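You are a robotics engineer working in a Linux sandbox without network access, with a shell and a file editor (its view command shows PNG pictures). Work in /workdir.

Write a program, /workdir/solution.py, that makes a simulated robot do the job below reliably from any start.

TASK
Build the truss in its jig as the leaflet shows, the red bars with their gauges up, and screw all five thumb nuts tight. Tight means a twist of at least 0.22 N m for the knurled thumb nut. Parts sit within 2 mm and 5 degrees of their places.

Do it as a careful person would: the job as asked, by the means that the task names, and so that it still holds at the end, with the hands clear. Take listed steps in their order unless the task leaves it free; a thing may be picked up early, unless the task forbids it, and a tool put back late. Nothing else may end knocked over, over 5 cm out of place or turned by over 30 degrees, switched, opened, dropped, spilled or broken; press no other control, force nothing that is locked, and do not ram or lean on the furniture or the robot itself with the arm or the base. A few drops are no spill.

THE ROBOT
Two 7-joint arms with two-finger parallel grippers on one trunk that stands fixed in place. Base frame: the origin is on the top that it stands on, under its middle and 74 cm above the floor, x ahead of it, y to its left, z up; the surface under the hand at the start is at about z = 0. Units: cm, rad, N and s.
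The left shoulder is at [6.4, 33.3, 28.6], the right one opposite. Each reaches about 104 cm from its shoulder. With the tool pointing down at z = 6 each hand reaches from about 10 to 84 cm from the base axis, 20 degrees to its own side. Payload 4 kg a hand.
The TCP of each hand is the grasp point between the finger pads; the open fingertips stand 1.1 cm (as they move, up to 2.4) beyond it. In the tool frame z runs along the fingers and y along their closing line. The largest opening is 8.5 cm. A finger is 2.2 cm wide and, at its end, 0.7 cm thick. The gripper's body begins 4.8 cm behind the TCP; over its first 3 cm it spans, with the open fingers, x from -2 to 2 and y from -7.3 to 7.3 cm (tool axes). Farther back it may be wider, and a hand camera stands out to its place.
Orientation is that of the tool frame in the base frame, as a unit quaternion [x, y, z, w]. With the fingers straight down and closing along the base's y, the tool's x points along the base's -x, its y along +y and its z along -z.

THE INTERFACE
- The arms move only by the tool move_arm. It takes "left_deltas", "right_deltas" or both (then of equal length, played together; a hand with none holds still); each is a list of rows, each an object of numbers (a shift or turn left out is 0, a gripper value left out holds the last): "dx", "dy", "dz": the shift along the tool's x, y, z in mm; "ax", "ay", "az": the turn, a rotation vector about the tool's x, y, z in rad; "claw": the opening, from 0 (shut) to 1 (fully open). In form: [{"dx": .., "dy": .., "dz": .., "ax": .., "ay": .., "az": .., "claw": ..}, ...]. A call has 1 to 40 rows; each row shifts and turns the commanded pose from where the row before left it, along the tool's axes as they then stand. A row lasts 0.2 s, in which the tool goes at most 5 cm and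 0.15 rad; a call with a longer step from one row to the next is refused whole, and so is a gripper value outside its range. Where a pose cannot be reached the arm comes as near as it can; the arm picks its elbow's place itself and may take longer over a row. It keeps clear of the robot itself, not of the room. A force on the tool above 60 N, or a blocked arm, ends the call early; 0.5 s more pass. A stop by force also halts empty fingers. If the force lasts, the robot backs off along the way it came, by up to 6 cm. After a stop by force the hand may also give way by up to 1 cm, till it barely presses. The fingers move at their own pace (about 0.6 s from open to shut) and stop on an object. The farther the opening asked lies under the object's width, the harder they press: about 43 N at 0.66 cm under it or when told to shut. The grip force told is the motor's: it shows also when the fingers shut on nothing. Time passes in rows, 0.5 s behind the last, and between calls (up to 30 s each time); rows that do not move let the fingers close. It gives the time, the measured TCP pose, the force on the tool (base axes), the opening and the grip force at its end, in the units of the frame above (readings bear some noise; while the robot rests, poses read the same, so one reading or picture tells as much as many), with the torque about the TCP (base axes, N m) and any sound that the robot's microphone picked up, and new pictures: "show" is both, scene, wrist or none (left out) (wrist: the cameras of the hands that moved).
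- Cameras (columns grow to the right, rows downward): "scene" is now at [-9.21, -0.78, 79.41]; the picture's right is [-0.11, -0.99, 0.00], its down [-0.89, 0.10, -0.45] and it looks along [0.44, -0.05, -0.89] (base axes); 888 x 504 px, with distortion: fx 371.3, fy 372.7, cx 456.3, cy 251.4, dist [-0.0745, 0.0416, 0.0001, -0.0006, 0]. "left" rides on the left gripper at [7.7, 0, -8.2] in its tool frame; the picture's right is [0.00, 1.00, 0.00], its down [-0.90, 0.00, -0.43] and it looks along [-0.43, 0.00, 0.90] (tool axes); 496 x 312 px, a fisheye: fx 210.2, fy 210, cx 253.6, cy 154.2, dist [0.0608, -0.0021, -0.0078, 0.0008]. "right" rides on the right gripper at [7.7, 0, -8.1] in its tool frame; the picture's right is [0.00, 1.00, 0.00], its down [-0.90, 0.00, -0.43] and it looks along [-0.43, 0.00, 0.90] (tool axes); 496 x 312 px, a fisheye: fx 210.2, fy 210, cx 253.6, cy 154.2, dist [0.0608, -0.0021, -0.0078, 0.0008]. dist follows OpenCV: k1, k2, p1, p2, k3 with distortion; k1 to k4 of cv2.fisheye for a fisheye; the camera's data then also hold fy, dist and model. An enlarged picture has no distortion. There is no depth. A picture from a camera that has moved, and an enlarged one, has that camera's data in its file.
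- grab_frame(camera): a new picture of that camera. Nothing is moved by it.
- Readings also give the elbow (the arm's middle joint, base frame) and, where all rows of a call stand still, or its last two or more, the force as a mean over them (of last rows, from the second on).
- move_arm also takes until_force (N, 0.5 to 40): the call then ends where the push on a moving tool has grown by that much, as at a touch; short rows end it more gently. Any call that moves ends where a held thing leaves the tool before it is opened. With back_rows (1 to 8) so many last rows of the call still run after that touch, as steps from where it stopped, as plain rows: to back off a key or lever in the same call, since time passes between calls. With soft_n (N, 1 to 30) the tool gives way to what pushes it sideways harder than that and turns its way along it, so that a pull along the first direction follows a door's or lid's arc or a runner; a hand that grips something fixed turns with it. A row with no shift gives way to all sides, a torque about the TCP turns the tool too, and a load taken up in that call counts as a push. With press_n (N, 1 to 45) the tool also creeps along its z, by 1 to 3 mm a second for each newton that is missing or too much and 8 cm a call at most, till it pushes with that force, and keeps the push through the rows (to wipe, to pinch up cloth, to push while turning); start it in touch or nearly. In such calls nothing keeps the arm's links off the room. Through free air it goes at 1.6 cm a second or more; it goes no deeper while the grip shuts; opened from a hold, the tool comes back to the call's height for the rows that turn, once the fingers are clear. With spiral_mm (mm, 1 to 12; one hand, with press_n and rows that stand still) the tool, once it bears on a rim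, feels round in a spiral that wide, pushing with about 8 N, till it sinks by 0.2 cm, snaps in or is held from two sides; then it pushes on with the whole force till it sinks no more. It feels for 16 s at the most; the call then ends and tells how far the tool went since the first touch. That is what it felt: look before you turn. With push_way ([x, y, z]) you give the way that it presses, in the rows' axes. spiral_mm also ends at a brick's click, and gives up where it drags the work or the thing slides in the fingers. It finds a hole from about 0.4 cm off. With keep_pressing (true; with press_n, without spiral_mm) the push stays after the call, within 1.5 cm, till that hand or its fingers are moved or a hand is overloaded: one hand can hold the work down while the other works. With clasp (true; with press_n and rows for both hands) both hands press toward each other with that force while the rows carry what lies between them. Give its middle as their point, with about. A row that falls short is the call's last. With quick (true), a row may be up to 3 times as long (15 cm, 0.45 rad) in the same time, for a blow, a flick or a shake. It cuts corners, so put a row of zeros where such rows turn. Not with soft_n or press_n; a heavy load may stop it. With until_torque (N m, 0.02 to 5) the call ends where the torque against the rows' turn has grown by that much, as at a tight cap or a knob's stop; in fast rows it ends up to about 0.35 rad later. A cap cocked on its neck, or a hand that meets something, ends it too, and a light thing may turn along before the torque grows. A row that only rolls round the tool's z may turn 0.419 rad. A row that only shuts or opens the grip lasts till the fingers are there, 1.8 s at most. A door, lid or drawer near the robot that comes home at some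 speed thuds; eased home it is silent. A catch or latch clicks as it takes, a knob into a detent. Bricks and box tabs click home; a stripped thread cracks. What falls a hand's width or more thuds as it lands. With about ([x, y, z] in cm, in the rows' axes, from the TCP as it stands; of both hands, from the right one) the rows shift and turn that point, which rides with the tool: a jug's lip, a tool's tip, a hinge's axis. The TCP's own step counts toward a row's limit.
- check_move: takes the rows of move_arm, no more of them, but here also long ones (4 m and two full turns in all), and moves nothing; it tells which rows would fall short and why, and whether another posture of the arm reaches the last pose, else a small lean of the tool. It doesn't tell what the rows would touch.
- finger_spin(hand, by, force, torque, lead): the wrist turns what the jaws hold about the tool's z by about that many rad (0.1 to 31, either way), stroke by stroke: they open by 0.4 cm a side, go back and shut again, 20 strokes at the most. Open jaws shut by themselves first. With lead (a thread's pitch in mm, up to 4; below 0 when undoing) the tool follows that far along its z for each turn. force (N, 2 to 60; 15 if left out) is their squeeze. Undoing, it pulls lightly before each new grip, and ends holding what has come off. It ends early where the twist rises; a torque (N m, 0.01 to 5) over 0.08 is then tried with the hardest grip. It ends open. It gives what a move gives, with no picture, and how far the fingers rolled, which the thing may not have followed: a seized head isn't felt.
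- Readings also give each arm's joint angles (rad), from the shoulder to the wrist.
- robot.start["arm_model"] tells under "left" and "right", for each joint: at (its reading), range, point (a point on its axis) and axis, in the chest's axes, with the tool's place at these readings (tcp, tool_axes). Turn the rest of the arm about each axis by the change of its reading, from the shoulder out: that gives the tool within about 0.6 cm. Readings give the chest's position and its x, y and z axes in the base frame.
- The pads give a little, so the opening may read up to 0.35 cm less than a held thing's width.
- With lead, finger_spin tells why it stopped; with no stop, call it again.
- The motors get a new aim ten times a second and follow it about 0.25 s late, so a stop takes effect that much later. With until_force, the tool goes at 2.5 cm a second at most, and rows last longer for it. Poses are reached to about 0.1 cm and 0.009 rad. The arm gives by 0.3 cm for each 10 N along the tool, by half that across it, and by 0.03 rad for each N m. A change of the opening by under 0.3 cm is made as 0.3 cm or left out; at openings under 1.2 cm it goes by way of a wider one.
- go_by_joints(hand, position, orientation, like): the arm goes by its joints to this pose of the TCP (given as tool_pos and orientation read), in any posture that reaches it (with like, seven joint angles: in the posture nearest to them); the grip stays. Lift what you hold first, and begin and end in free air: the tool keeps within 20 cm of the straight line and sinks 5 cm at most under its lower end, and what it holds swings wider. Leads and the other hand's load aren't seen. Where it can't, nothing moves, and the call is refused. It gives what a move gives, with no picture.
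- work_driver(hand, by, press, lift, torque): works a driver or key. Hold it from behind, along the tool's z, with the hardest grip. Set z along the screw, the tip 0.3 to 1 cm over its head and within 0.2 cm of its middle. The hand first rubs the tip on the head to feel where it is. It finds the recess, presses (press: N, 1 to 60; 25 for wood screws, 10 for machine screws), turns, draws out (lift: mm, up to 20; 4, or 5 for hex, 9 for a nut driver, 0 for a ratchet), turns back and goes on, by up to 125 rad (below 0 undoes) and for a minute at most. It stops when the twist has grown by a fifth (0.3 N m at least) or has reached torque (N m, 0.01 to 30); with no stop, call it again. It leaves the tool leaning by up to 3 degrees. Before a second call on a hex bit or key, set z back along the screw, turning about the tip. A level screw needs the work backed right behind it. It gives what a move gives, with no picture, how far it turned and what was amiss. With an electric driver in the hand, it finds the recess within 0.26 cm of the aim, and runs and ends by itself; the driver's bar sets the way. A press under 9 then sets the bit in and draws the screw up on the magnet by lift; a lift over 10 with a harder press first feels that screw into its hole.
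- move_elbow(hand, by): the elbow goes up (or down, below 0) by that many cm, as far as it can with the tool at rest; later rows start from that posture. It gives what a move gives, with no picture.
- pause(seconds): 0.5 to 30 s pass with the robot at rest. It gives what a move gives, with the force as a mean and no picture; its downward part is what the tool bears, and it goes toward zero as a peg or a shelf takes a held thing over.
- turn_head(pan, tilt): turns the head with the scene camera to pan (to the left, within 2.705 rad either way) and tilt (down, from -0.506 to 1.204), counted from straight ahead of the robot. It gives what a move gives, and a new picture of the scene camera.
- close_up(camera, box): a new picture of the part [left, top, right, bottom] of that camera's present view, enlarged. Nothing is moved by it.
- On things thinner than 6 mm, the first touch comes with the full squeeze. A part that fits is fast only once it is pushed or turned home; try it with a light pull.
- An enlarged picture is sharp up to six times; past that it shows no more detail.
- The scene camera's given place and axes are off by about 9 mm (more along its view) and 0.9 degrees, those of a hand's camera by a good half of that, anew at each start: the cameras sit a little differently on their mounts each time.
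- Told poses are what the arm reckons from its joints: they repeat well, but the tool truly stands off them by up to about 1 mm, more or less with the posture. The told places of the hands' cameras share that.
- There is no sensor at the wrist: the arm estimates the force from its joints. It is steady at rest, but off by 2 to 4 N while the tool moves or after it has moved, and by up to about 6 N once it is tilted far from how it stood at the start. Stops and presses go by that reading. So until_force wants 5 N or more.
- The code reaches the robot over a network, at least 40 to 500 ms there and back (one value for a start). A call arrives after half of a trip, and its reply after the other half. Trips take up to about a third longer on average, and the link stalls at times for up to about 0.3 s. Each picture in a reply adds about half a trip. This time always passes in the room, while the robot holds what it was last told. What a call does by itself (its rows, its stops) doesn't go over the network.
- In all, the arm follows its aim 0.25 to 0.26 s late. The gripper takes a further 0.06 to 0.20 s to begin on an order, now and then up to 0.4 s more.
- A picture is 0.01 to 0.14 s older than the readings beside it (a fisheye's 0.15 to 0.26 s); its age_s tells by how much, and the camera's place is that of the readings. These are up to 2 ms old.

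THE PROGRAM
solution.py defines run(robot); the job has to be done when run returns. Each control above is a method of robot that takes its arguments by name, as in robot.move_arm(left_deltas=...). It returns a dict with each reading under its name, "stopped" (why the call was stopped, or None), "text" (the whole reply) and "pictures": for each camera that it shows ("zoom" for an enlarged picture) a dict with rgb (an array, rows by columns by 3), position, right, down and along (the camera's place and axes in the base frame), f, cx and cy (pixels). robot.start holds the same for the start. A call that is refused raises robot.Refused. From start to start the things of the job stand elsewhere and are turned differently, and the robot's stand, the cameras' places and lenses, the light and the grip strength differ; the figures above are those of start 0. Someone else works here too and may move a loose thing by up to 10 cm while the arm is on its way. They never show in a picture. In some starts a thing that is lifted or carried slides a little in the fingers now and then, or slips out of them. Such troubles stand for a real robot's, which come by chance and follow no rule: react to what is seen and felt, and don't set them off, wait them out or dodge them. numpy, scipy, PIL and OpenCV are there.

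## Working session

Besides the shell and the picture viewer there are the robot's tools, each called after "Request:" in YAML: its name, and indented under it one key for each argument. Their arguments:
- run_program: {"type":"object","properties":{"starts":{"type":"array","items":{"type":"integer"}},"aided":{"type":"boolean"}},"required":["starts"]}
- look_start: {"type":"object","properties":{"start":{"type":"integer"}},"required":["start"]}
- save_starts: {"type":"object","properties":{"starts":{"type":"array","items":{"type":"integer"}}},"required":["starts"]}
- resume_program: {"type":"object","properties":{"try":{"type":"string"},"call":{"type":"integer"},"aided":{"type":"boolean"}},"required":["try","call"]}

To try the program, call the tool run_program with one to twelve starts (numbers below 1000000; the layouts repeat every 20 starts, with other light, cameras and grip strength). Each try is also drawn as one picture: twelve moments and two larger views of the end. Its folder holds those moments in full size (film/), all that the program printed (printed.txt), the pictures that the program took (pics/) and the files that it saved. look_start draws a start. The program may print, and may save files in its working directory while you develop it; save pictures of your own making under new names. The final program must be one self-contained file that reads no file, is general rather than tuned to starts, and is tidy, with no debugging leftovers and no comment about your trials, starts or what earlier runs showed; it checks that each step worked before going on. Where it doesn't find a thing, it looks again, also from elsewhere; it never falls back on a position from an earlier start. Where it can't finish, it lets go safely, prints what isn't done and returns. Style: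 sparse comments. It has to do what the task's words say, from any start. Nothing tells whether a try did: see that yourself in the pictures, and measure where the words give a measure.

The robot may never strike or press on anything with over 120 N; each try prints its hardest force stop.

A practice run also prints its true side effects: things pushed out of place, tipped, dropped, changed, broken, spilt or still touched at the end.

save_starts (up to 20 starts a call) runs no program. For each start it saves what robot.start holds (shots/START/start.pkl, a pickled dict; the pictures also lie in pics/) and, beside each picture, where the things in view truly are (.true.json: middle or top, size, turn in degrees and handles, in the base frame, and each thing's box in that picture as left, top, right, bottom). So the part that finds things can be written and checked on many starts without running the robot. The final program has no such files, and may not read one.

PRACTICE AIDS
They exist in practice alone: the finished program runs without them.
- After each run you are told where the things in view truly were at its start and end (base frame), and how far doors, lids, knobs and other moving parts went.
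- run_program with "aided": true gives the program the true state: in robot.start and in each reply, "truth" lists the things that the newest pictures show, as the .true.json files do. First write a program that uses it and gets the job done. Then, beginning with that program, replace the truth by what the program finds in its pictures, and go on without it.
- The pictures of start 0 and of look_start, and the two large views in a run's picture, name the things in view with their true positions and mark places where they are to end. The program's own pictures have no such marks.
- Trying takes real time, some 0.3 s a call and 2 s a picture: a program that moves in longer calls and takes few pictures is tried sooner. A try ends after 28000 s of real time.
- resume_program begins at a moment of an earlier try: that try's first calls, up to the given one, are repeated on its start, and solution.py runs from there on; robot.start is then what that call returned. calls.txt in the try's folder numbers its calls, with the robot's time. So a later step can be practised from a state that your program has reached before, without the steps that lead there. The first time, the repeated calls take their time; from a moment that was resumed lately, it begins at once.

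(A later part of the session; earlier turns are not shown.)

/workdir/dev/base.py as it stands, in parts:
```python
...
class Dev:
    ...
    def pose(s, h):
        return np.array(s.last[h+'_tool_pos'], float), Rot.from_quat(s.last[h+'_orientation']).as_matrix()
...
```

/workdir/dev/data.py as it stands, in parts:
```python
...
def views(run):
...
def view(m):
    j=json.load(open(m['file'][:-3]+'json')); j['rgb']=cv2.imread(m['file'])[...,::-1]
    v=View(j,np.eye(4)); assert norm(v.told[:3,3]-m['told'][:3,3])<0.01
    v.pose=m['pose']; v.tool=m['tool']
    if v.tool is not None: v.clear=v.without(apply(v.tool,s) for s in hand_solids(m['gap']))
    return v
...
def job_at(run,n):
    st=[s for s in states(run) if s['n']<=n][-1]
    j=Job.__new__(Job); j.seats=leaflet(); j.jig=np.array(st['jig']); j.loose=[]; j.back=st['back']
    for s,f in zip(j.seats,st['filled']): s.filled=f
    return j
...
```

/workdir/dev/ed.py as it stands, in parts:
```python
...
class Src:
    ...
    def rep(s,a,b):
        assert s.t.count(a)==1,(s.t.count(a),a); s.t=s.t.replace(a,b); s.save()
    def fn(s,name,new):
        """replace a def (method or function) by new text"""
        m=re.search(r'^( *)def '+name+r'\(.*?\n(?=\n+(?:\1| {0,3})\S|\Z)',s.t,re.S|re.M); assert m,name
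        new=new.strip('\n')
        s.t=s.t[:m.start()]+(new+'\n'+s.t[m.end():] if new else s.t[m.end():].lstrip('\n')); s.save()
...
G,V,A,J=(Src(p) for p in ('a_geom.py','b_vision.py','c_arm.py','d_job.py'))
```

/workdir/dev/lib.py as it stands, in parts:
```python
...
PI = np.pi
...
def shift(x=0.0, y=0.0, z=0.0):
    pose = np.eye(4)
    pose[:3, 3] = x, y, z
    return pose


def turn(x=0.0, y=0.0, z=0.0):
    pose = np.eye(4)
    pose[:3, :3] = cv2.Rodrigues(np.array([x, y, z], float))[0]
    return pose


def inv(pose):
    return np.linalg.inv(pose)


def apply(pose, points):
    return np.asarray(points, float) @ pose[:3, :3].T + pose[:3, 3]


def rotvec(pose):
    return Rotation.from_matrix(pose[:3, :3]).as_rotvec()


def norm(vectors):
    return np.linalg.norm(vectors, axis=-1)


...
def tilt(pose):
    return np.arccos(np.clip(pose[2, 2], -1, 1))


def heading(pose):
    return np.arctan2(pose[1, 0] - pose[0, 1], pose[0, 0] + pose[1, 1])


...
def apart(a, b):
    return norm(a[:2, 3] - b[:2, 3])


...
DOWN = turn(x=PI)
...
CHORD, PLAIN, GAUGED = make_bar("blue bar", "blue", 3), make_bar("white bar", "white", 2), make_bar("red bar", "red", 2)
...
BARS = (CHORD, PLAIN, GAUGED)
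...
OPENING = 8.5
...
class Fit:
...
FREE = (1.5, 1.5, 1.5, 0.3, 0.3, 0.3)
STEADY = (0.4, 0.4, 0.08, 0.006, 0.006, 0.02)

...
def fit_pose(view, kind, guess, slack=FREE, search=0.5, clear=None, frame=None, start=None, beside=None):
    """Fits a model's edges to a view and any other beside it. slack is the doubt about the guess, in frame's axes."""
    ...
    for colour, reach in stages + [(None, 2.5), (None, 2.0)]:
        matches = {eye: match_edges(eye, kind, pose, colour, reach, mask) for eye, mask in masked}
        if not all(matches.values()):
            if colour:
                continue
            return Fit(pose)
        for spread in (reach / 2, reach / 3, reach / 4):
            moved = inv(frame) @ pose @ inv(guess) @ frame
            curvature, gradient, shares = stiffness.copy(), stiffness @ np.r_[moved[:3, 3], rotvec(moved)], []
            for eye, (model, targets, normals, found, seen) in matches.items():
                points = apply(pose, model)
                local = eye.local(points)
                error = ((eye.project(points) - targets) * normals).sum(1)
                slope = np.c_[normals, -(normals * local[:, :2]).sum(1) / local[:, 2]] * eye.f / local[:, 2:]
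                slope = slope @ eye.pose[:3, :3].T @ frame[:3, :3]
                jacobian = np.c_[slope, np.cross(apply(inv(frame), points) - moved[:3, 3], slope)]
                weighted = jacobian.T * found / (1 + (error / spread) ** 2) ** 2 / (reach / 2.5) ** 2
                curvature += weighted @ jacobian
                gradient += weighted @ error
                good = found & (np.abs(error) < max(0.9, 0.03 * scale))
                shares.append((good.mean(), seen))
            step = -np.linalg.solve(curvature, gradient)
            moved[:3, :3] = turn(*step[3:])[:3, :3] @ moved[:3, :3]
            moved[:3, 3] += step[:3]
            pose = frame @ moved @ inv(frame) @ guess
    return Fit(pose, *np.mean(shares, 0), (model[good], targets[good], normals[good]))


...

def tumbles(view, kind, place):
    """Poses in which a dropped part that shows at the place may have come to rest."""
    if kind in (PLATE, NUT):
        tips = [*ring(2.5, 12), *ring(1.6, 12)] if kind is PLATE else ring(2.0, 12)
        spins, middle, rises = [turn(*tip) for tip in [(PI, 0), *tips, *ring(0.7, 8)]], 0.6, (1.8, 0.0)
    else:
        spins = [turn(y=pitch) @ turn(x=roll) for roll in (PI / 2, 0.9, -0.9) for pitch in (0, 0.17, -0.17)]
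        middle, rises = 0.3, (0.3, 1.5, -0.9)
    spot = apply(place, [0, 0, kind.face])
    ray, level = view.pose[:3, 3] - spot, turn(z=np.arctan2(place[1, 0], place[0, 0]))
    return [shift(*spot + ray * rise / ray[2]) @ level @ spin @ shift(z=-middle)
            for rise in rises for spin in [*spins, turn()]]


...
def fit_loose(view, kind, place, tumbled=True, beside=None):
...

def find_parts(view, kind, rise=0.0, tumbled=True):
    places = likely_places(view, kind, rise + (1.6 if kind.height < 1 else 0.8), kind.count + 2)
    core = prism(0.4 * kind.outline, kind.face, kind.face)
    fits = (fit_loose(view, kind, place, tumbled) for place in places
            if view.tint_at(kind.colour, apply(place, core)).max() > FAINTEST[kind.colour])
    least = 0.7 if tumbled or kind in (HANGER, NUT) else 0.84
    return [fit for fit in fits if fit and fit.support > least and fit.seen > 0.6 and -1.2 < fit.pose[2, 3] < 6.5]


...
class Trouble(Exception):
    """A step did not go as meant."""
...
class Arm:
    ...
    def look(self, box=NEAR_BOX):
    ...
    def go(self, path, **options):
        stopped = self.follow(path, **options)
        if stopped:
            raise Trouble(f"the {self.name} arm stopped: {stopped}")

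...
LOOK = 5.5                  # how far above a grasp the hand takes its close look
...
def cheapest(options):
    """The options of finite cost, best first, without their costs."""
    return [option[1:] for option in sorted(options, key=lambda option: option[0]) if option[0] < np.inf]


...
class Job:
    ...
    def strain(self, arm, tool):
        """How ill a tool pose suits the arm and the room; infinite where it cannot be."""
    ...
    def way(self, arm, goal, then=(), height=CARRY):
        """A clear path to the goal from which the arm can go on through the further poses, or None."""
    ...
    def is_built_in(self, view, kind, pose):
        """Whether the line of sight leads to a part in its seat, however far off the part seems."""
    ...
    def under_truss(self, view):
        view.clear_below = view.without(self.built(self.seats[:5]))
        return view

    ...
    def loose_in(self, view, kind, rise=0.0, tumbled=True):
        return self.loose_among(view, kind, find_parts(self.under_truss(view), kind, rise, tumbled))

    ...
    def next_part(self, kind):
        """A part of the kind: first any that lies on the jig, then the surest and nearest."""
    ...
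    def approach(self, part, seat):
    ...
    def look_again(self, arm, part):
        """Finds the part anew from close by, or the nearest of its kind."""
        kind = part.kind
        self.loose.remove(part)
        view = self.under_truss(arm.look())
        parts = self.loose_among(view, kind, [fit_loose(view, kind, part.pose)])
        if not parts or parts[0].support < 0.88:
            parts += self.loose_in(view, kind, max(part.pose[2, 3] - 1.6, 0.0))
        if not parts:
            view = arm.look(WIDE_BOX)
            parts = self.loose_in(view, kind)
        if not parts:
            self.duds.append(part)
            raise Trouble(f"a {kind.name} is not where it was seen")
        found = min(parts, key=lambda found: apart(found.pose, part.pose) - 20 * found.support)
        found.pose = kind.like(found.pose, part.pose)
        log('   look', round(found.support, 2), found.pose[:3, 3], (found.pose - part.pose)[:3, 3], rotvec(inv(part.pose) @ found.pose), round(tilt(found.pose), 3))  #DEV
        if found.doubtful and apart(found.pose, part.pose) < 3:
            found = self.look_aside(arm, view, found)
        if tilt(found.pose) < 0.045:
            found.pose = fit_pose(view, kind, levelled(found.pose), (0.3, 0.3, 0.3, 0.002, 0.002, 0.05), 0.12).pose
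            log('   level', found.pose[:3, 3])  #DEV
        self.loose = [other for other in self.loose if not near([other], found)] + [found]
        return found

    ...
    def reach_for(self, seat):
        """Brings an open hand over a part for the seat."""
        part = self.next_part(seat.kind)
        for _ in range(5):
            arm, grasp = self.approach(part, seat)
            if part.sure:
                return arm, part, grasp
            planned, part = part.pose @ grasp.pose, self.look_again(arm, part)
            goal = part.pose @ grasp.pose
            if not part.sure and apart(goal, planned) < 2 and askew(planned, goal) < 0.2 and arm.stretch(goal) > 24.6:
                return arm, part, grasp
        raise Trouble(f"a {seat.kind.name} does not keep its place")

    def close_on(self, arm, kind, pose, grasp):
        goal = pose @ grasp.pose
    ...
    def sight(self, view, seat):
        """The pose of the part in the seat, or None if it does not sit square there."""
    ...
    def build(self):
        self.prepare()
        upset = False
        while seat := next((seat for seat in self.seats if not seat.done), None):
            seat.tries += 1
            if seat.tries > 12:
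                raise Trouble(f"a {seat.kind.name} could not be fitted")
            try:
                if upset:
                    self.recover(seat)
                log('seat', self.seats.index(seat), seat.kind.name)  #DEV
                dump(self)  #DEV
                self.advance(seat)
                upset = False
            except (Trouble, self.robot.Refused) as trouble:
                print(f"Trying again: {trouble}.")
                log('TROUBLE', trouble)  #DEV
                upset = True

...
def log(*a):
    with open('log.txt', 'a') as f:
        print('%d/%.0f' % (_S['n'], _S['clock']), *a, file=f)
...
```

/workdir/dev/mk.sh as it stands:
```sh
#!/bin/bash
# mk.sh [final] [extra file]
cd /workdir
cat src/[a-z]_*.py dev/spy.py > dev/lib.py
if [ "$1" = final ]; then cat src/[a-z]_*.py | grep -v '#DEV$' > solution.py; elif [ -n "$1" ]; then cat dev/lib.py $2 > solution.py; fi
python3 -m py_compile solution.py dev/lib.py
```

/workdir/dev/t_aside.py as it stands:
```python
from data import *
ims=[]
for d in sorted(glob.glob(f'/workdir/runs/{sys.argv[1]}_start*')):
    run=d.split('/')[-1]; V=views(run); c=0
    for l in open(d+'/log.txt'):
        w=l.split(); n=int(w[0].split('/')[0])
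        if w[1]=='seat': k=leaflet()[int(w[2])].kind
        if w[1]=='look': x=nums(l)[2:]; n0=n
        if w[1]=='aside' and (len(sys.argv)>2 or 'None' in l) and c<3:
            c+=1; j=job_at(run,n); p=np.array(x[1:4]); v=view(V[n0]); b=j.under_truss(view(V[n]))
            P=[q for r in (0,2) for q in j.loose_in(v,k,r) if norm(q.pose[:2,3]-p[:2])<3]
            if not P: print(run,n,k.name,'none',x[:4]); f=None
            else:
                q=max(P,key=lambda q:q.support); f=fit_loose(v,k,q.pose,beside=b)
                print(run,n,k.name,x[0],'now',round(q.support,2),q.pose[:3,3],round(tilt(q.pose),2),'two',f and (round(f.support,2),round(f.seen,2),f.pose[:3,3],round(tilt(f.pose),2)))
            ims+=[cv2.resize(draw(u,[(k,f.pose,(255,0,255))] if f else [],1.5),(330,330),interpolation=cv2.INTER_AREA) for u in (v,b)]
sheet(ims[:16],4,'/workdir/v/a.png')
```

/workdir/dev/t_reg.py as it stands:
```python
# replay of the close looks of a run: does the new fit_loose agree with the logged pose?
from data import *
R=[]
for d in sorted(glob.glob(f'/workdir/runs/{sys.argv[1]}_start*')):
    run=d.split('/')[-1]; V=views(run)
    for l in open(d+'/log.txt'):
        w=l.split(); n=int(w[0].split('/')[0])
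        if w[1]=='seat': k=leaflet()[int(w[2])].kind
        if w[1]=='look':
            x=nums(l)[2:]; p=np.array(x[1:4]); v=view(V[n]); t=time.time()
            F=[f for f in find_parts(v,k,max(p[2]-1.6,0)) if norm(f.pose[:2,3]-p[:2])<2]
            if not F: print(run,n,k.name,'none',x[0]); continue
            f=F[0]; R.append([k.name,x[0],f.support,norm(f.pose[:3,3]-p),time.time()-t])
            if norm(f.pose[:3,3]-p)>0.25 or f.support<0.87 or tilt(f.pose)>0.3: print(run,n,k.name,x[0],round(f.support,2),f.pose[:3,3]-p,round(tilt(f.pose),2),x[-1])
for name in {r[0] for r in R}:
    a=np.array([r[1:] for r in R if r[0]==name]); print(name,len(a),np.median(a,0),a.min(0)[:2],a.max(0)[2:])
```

View /workdir/v/a.png

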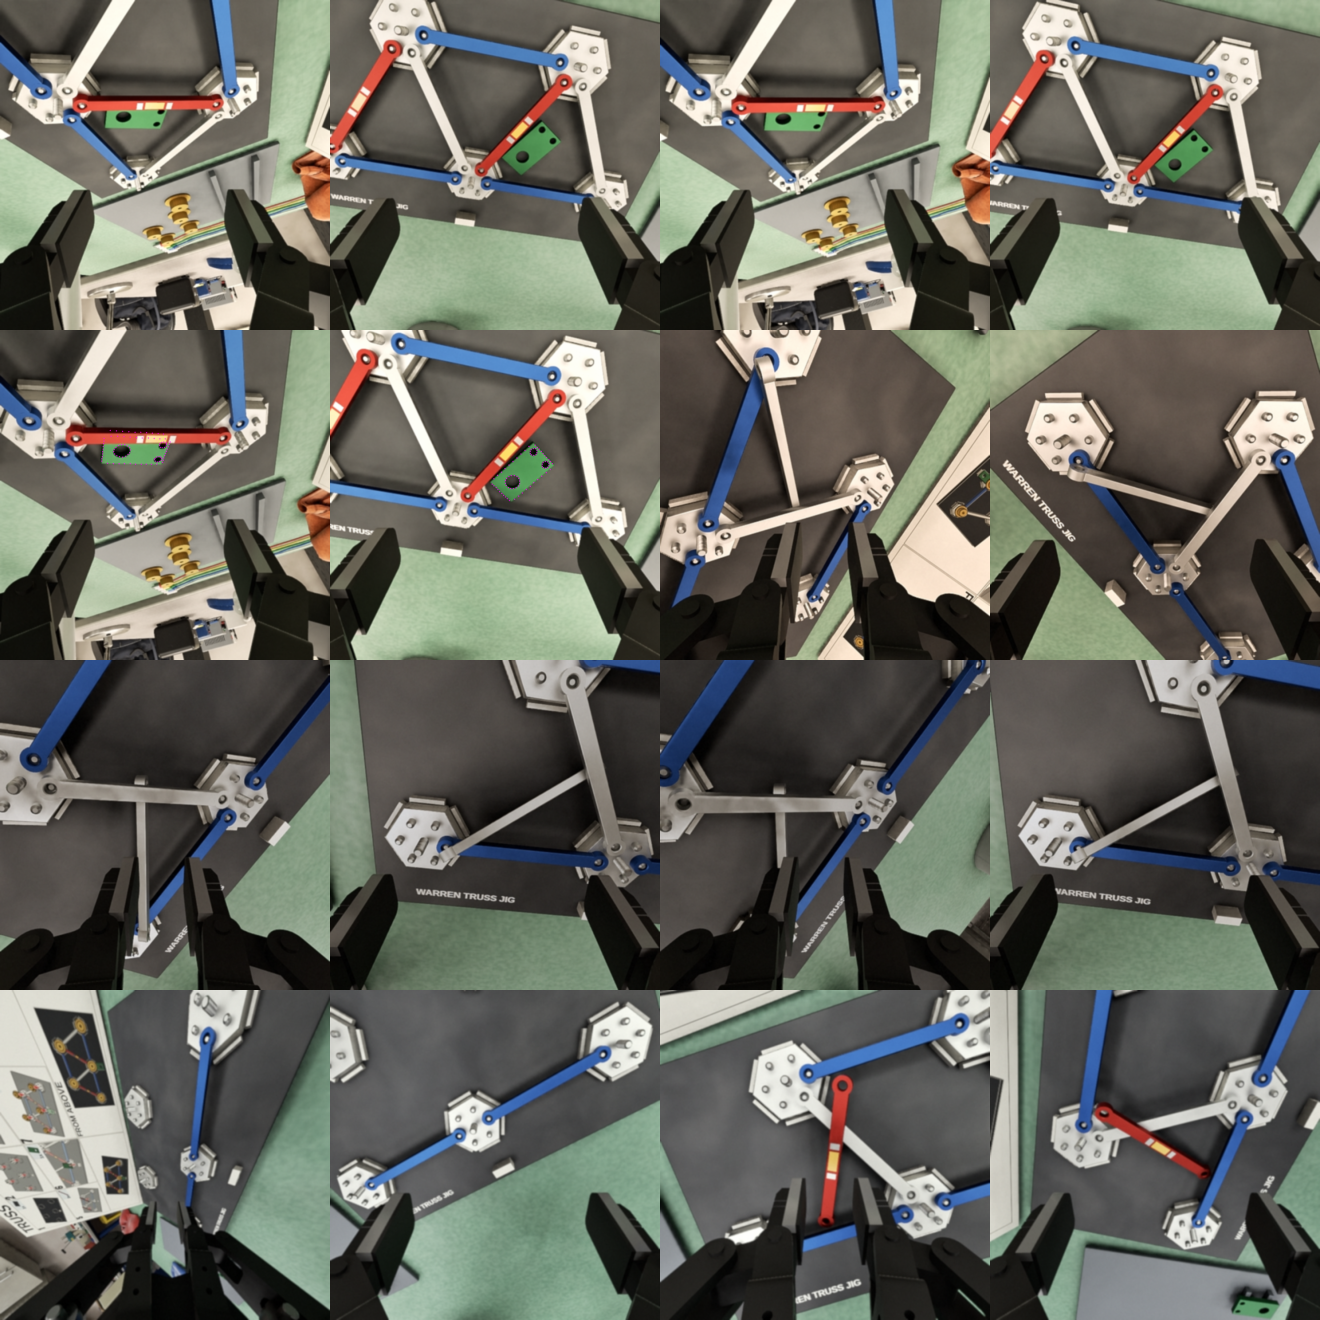

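```bash
cd /workdir/dev && export OMP_NUM_THREADS=1 && cat > t.py <<'E'
from data import *
ims=[]
for run,n,k in (('016_start112',319,GAUGED),('016_start108',333,PLAIN),('016_start108',381,PLAIN),('016_start108',393,PLAIN)):
    V=views(run); n0=max(m for m in V if m<n); j=job_at(run,n)
    v=j.under_truss(view(V[n0])); b=j.under_truss(view(V[n]))
    for name,u in (('first',v),('second',b)):
        for r in (0,2):
            for q in j.loose_in(u,k,r):
                f=fit_pose(v,k,q.pose,search=0.9,beside=b); g=fit_loose(v,k,q.pose,beside=b)
                print(run,n,name,r,round(q.support,2),q.pose[:3,3],q.pose[:3,0],round(tilt(q.pose),2),'two',round(f.support,2),f.pose[:3,3],round(tilt(f.pose),2),'loose',g and (round(g.support,2),g.pose[:3,3],g.pose[:3,0],round(tilt(g.pose),2)))
E
python3 t.py
```

```text
016_start112 319 first 0 0.86 [42.174 16.274  2.766] [-0.878  0.418 -0.235] 0.24 two 0.66 [42.134 16.171  2.619] 0.27 loose None
016_start112 319 first 2 0.84 [42.18  16.277  2.888] [-0.875  0.414 -0.25 ] 0.25 two 0.7 [42.132 16.171  2.619] 0.27 loose None
016_start112 319 second 0 0.77 [42.028 16.148  2.761] [-0.882  0.413 -0.227] 0.29 two 0.67 [42.13  16.179  2.625] 0.27 loose None
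016_start112 319 second 2 0.8 [42.027 16.149  2.758] [-0.882  0.413 -0.227] 0.29 two 0.67 [42.129 16.172  2.623] 0.28 loose (0.7, array([42.128, 16.181,  2.624]), array([-0.88 ,  0.419, -0.222]), 0.27)
016_start108 333 first 0 0.92 [29.738 15.571  1.204] [-0.589  0.793  0.154] 1.39 two 0.52 [29.391 16.059  1.35 ] 1.34 loose None
016_start108 333 first 2 0.82 [30.071 15.892  1.956] [-0.592  0.784  0.187] 1.77 two 0.7 [29.67  15.905  2.942] 1.54 loose None
016_start108 381 first 2 0.74 [33.048 12.244  4.313] [0.872 0.477 0.106] 1.59 two 0.73 [32.755 12.327  3.513] 1.58 loose None
016_start108 381 second 0 0.96 [28.259 15.54   1.302] [-0.56   0.805  0.196] 1.9 two 0.48 [29.173 15.71   3.271] 1.96 loose (0.73, array([29.156, 15.759,  3.344]), array([-0.559,  0.806,  0.193]), 1.95)
016_start108 381 second 0 0.81 [32.614 11.538  1.984] [0.824 0.538 0.179] 0.18 two 0.46 [32.493 11.676  2.693] 0.2 loose None
016_start108 381 second 2 0.78 [29.46  15.224  3.065] [-0.557  0.806  0.202] 1.98 two 0.44 [29.646 15.407  3.628] 1.95 loose (0.73, array([29.376, 15.349,  3.065]), array([-0.587,  0.8  ,  0.126]), 1.93)
016_start108 393 first 2 0.79 [31.502 11.325  4.09 ] [ 0.849  0.523 -0.073] 1.7 two 0.62 [31.36  11.532  3.361] 1.64 loose None
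016_start108 393 second 0 0.96 [28.467 15.785  1.912] [-0.576  0.802  0.158] 1.91 two 0.92 [28.758 15.789  2.425] 1.86 loose (0.94, array([28.723, 15.824,  2.411]), array([-0.606,  0.791,  0.079]), 1.85)
016_start108 393 second 0 0.81 [32.642 11.67   1.743] [0.815 0.527 0.24 ] 0.24 two 0.42 [32.66  11.752  1.994] 0.31 loose None
016_start108 393 second 2 0.93 [28.674 15.619  2.099] [-0.553  0.807  0.209] 1.96 two 0.59 [29.244 15.401  2.861] 1.95 loose (0.71, array([29.18 , 15.568,  2.946]), array([-0.59 ,  0.799,  0.117]), 1.85)
```

```bash
cd /workdir/dev && cat ed.py | head -30 && cat > e.py <<'E'
from ed import *
V.rep('''            curvature, gradient, shares = stiffness.copy(), stiffness @ np.r_[moved[:3, 3], rotvec(moved)], []
''','''            curvature, gradient = stiffness.copy(), stiffness @ np.r_[moved[:3, 3], rotvec(moved)]
''')
V.rep('''                good = found & (np.abs(error) < max(0.9, 0.03 * scale))
                shares.append((good.mean(), seen))
''','')
V.rep('''    return Fit(pose, *np.mean(shares, 0), (model[good], targets[good], normals[good]))
''','''    if beside:
        # Two views never quite agree, so each bears the pose out with a little leeway of its own.
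        fits = [fit_pose(eye, kind, pose, LEEWAY, 0.2, mask) for eye, mask in masked]
        return Fit(pose, *np.mean([(fit.support - 0.3 * apart(fit.pose, pose), fit.seen) for fit in fits], 0))
    good = found & (np.abs(error) < max(0.9, 0.03 * scale))
    return Fit(pose, good.mean(), seen, (model[good], targets[good], normals[good]))
''')
V.rep('''STEADY = (0.4''','''LEEWAY = (0.08, 0.08, 0.08, 0.015, 0.015, 0.015)
STEADY = (0.4''')
V.rep('''def tumbles(view, kind, place):''','''def along_sight(view, pose, rise):
    """The pose, raised along the line of sight."""
    ray = view.pose[:3, 3] - pose[:3, 3]
    return shift(*ray * rise / ray[2]) @ pose


def tumbles(view, kind, place):''')
V.rep('''    spot = apply(place, [0, 0, kind.face])
    ray, level = view.pose[:3, 3] - spot, turn(z=np.arctan2(place[1, 0], place[0, 0]))
    return [shift(*spot + ray * rise / ray[2]) @ level @ spin @ shift(z=-middle)
            for rise in rises for spin in [*spins, turn()]]
''','''    level = shift(*apply(place, [0, 0, kind.face])) @ turn(z=np.arctan2(place[1, 0], place[0, 0]))
    return [along_sight(view, level, rise) @ spin @ shift(z=-middle) for rise in rises for spin in [*spins, turn()]]
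''')
V.rep('''def find_parts(''','''def fit_twice(view, beside, kind, pose):
    """The fit to two views of a part whose height is in doubt, or None."""
    places = [along_sight(view, pose, z - pose[2, 3]) for z in (pose[2, 3], 1.0, 3.0)]
    fits = [fit for place in places if (fit := fit_loose(view, kind, place, beside=beside))]
    return max(fits, key=lambda fit: fit.support, default=None)


def find_parts(''')
J.fn('look_aside','''    def peek(self, part, arms, headings):
        """Brings a wide open hand high over the part; returns its arm, or None."""
        spot = shift(*part.pose[:2, 3], np.clip(part.pose[2, 3], 1, 3.5) + LOOK + 3.5)
        tools = [spot @ turn(z=angle) @ DOWN @ turn(y=lean) for angle in headings for lean in (0.0, 0.3, -0.3)]
        for arm, tool in cheapest((self.strain(arm, tool) + PI - tilt(tool), arm, tool) for arm in arms for tool in tools)[:6]:
            if path := self.way(arm, tool):
                arm.go(path, gap=OPENING, rest=2)
                return arm
        return None

    def look_aside(self, arm, view, part):
        """Fits the part to the view and to a second one from another side."""
        if not self.peek(part, [arm], [heading(arm.aim @ DOWN) + roll for roll in (1.0, -1.0)]):
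            return part
        fit = fit_twice(view, self.under_truss(arm.look()), part.kind, part.pose)
        log('   aside', fit and (round(fit.support, 2), fit.pose[:3, 3], round(tilt(fit.pose), 2)))  #DEV
        if not fit or self.is_built_in(view, part.kind, fit.pose):
            self.duds.append(part)
            raise Trouble(f"a {part.kind.name} does not show from another side")
        return replace(part, pose=fit.pose, sure=True)
''')
J.rep('''        part = self.next_part(seat.kind)
        for _ in range(5):
            arm, grasp = self.approach(part, seat)
            if part.sure:
                return arm, part, grasp
''','''        part = self.next_part(seat.kind)
        if tilt(part.pose) > 0.35 and not part.sure and (arm := self.peek(part, self.arms, np.arange(12) * PI / 6)):
            part = self.look_again(arm, part)
        for _ in range(5):
            arm, grasp = self.approach(part, seat)
            if part.sure:
                fit = fit_pose(self.under_truss(arm.look()), part.kind, part.pose, LEEWAY, 0.3)
                log('   trim', round(fit.support, 2), round(fit.seen, 2), (fit.pose - part.pose)[:3, 3])  #DEV
                if fit.support > 0.75 and fit.seen > 0.5:
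                    part.pose = fit.pose
                return arm, part, grasp
''')
J.rep('seat.tries > 12','seat.tries > 20')
E
python3 e.py && ./mk.sh && export OMP_NUM_THREADS=1 && sed -i 's/f=fit_loose(v,k,q.pose,beside=b)/f=fit_twice(v,b,k,q.pose)/' t_aside.py && sed -i 's/g=fit_loose(v,k,q.pose,beside=b)/g=fit_twice(v,b,k,q.pose)/' t.py && time python3 t.py
```

```text
import re
class Src:
    def __init__(s,p): s.p='/workdir/src/'+p; s.t=open(s.p).read()
    def rep(s,a,b):
        assert s.t.count(a)==1,(s.t.count(a),a); s.t=s.t.replace(a,b); s.save()
    def fn(s,name,new):
        """replace a def (method or function) by new text"""
        m=re.search(r'^( *)def '+name+r'\(.*?\n(?=\n+(?:\1| {0,3})\S|\Z)',s.t,re.S|re.M); assert m,name
        new=new.strip('\n')
        s.t=s.t[:m.start()]+(new+'\n'+s.t[m.end():] if new else s.t[m.end():].lstrip('\n')); s.save()
    def save(s): open(s.p,'w').write(s.t)
G,V,A,J=(Src(p) for p in ('a_geom.py','b_vision.py','c_arm.py','d_job.py'))
016_start112 319 first 0 0.86 [42.174 16.274  2.766] [-0.878  0.418 -0.235] 0.24 two 0.79 [42.134 16.171  2.619] 0.27 loose (0.81, array([42.124, 16.165,  2.62 ]), array([-0.88 ,  0.419, -0.224]), 0.29)
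016_start112 319 first 2 0.84 [42.18  16.277  2.888] [-0.875  0.414 -0.25 ] 0.25 two 0.78 [42.132 16.171  2.619] 0.27 loose (0.81, array([42.127, 16.165,  2.615]), array([-0.88 ,  0.418, -0.225]), 0.29)
016_start112 319 second 0 0.77 [42.028 16.148  2.761] [-0.882  0.413 -0.227] 0.29 two 0.77 [42.13  16.179  2.625] 0.27 loose (0.81, array([42.128, 16.164,  2.62 ]), array([-0.88 ,  0.418, -0.225]), 0.29)
016_start112 319 second 2 0.8 [42.027 16.149  2.758] [-0.882  0.413 -0.227] 0.29 two 0.77 [42.129 16.172  2.623] 0.28 loose (0.83, array([42.13 , 16.168,  2.623]), array([-0.88 ,  0.418, -0.225]), 0.28)
016_start108 333 first 0 0.92 [29.738 15.571  1.204] [-0.589  0.793  0.154] 1.39 two 0.55 [29.391 16.059  1.35 ] 1.34 loose (0.76, array([29.667, 15.903,  2.939]), array([-0.589,  0.783,  0.2  ]), 1.53)
016_start108 333 first 2 0.82 [30.071 15.892  1.956] [-0.592  0.784  0.187] 1.77 two 0.82 [29.67  15.905  2.942] 1.54 loose (0.82, array([29.672, 15.905,  2.949]), array([-0.589,  0.783,  0.201]), 1.55)
016_start108 381 first 2 0.74 [33.048 12.244  4.313] [0.872 0.477 0.106] 1.59 two 0.76 [32.755 12.327  3.513] 1.58 loose (0.76, array([32.759, 12.329,  3.513]), array([0.867, 0.499, 0.019]), 1.58)
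016_start108 381 second 0 0.96 [28.259 15.54   1.302] [-0.56   0.805  0.196] 1.9 two 0.52 [29.173 15.71   3.271] 1.96 loose (0.85, array([29.382, 15.394,  3.155]), array([-0.569,  0.804,  0.176]), 1.96)
016_start108 381 second 0 0.81 [32.614 11.538  1.984] [0.824 0.538 0.179] 0.18 two 0.51 [32.493 11.676  2.693] 0.2 loose (0.79, array([32.307, 11.676,  2.929]), array([0.866, 0.499, 0.023]), 0.06)
016_start108 381 second 2 0.78 [29.46  15.224  3.065] [-0.557  0.806  0.202] 1.98 two 0.52 [29.646 15.407  3.628] 1.95 loose (0.78, array([29.375, 15.349,  3.061]), array([-0.587,  0.799,  0.126]), 1.93)
016_start108 393 first 2 0.79 [31.502 11.325  4.09 ] [ 0.849  0.523 -0.073] 1.7 two 0.58 [31.36  11.532  3.361] 1.64 loose None
016_start108 393 second 0 0.96 [28.467 15.785  1.912] [-0.576  0.802  0.158] 1.91 two 0.9 [28.758 15.789  2.425] 1.86 loose (0.89, array([28.723, 15.824,  2.411]), array([-0.606,  0.791,  0.079]), 1.85)
016_start108 393 second 0 0.81 [32.642 11.67   1.743] [0.815 0.527 0.24 ] 0.24 two 0.53 [32.66  11.752  1.994] 0.31 loose None
016_start108 393 second 2 0.93 [28.674 15.619  2.099] [-0.553  0.807  0.209] 1.96 two 0.84 [29.244 15.401  2.861] 1.95 loose (0.91, array([29.323, 15.396,  2.925]), array([-0.549,  0.806,  0.22 ]), 1.89)
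real	1m26.003s
user	1m25.866s
sys	0m0.060s
```

```bash
cd /workdir/dev && cat > e.py <<'E'
from ed import *
J.fn('is_built_in','''    def is_built_in(self, view, kind, pose):
        """Whether the line of sight leads to a part in its seat, however far off the part seems."""
        spine = np.array([[x * (kind in BARS), 0, kind.face / 2] for x in (-5, 5)])
        leeway = 3.0 if kind in BARS else 1.3, 1.3, 1.0
        for seat in self.seats:
            if seat.filled and seat.kind is kind:
                frame = inv(shift(z=seat.lift) @ self.jig @ seat.pose)
                eye = (frame @ view.pose)[:3, 3]
                rays = apply(frame @ pose, spine) - eye
                ends = eye + rays * (kind.face / 2 - eye[2]) / rays[:, 2:]
                if any(norm((ends - way) / leeway).max() < 1 for way in (spine, spine[::-1])):
                    return True
        return False
''')
E
python3 e.py && ./mk.sh dev && export OMP_NUM_THREADS=1 && (python3 t_aside.py 016 | cut -c1-200 & timeout 500 python3 t_reg.py 014 | tail -15 | cut -c1-200; wait)
```

```text
016_start105 391 load hanger none [0.71, 36.21, -2.416, 5.418]
016_start105 420 load hanger none [0.71, 37.033, -2.961, 5.31]
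016_start105 616 load hanger 0.74 now 1.0 [35.255 -6.454  1.299] 0.01 two (0.99, 0.8, array([35.312, -6.33 ,  1.387]), 0.05)
016_start108 333 white bar 0.86 now 0.92 [29.738 15.571  1.204] 1.39 two (0.76, 0.79, array([29.667, 15.903,  2.939]), 1.53)
016_start108 381 white bar none [0.96, 27.548, 16.967, 0.192]
016_start108 393 white bar none [0.73, 28.019, 15.491, 0.018]
016_start112 205 blue bar 0.8 now 0.8 [35.     9.788  5.476] 1.03 two None
016_start112 319 red bar 0.86 now 0.86 [42.174 16.274  2.766] 0.24 two (0.81, 0.97, array([42.124, 16.165,  2.62 ]), 0.29)
014_start34 217 blue bar 0.85 0.97 [-0.278 -0.015  0.813] 2.08 0.07
014_start41 427 thumb nut 1.0 1.0 [-0.     0.003 -0.004] 0.33 0.333
014_start41 472 thumb nut 1.0 1.0 [-0.001 -0.    -0.   ] 0.37 0.374
014_start44 507 thumb nut 1.0 1.0 [-0.    -0.005  0.006] 0.35 0.354
014_start48 351 thumb nut 1.0 1.0 [-0.028 -0.001 -0.104] 0.3 0.299
014_start50 594 thumb nut 0.75 0.92 [ 1.072 -0.616  1.278] 2.05 0.708
014_start50 598 thumb nut 0.79 0.88 [ 0.354 -0.201  0.787] 2.92 0.263
014_start50 660 thumb nut 0.8 0.88 [ 1.299 -1.254  1.98 ] 2.05 0.63
blue bar 32 [0.96  0.961 0.02  0.252] [0.85  0.921] [0.859 0.689]
load hanger 9 [0.97  0.961 0.004 0.106] [0.93  0.934] [0.02  0.115]
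red bar 16 [0.965 0.961 0.012 0.288] [0.91  0.908] [0.025 1.19 ]
thumb nut 48 [1.    1.    0.007 0.042] [0.75  0.885] [2.679 0.781]
gusset plate 57 [1.    1.    0.002 0.054] [0.97  0.983] [0.006 0.101]
white bar 16 [0.92  0.921 0.007 0.999] [0.92  0.908] [0.033 2.073]
```

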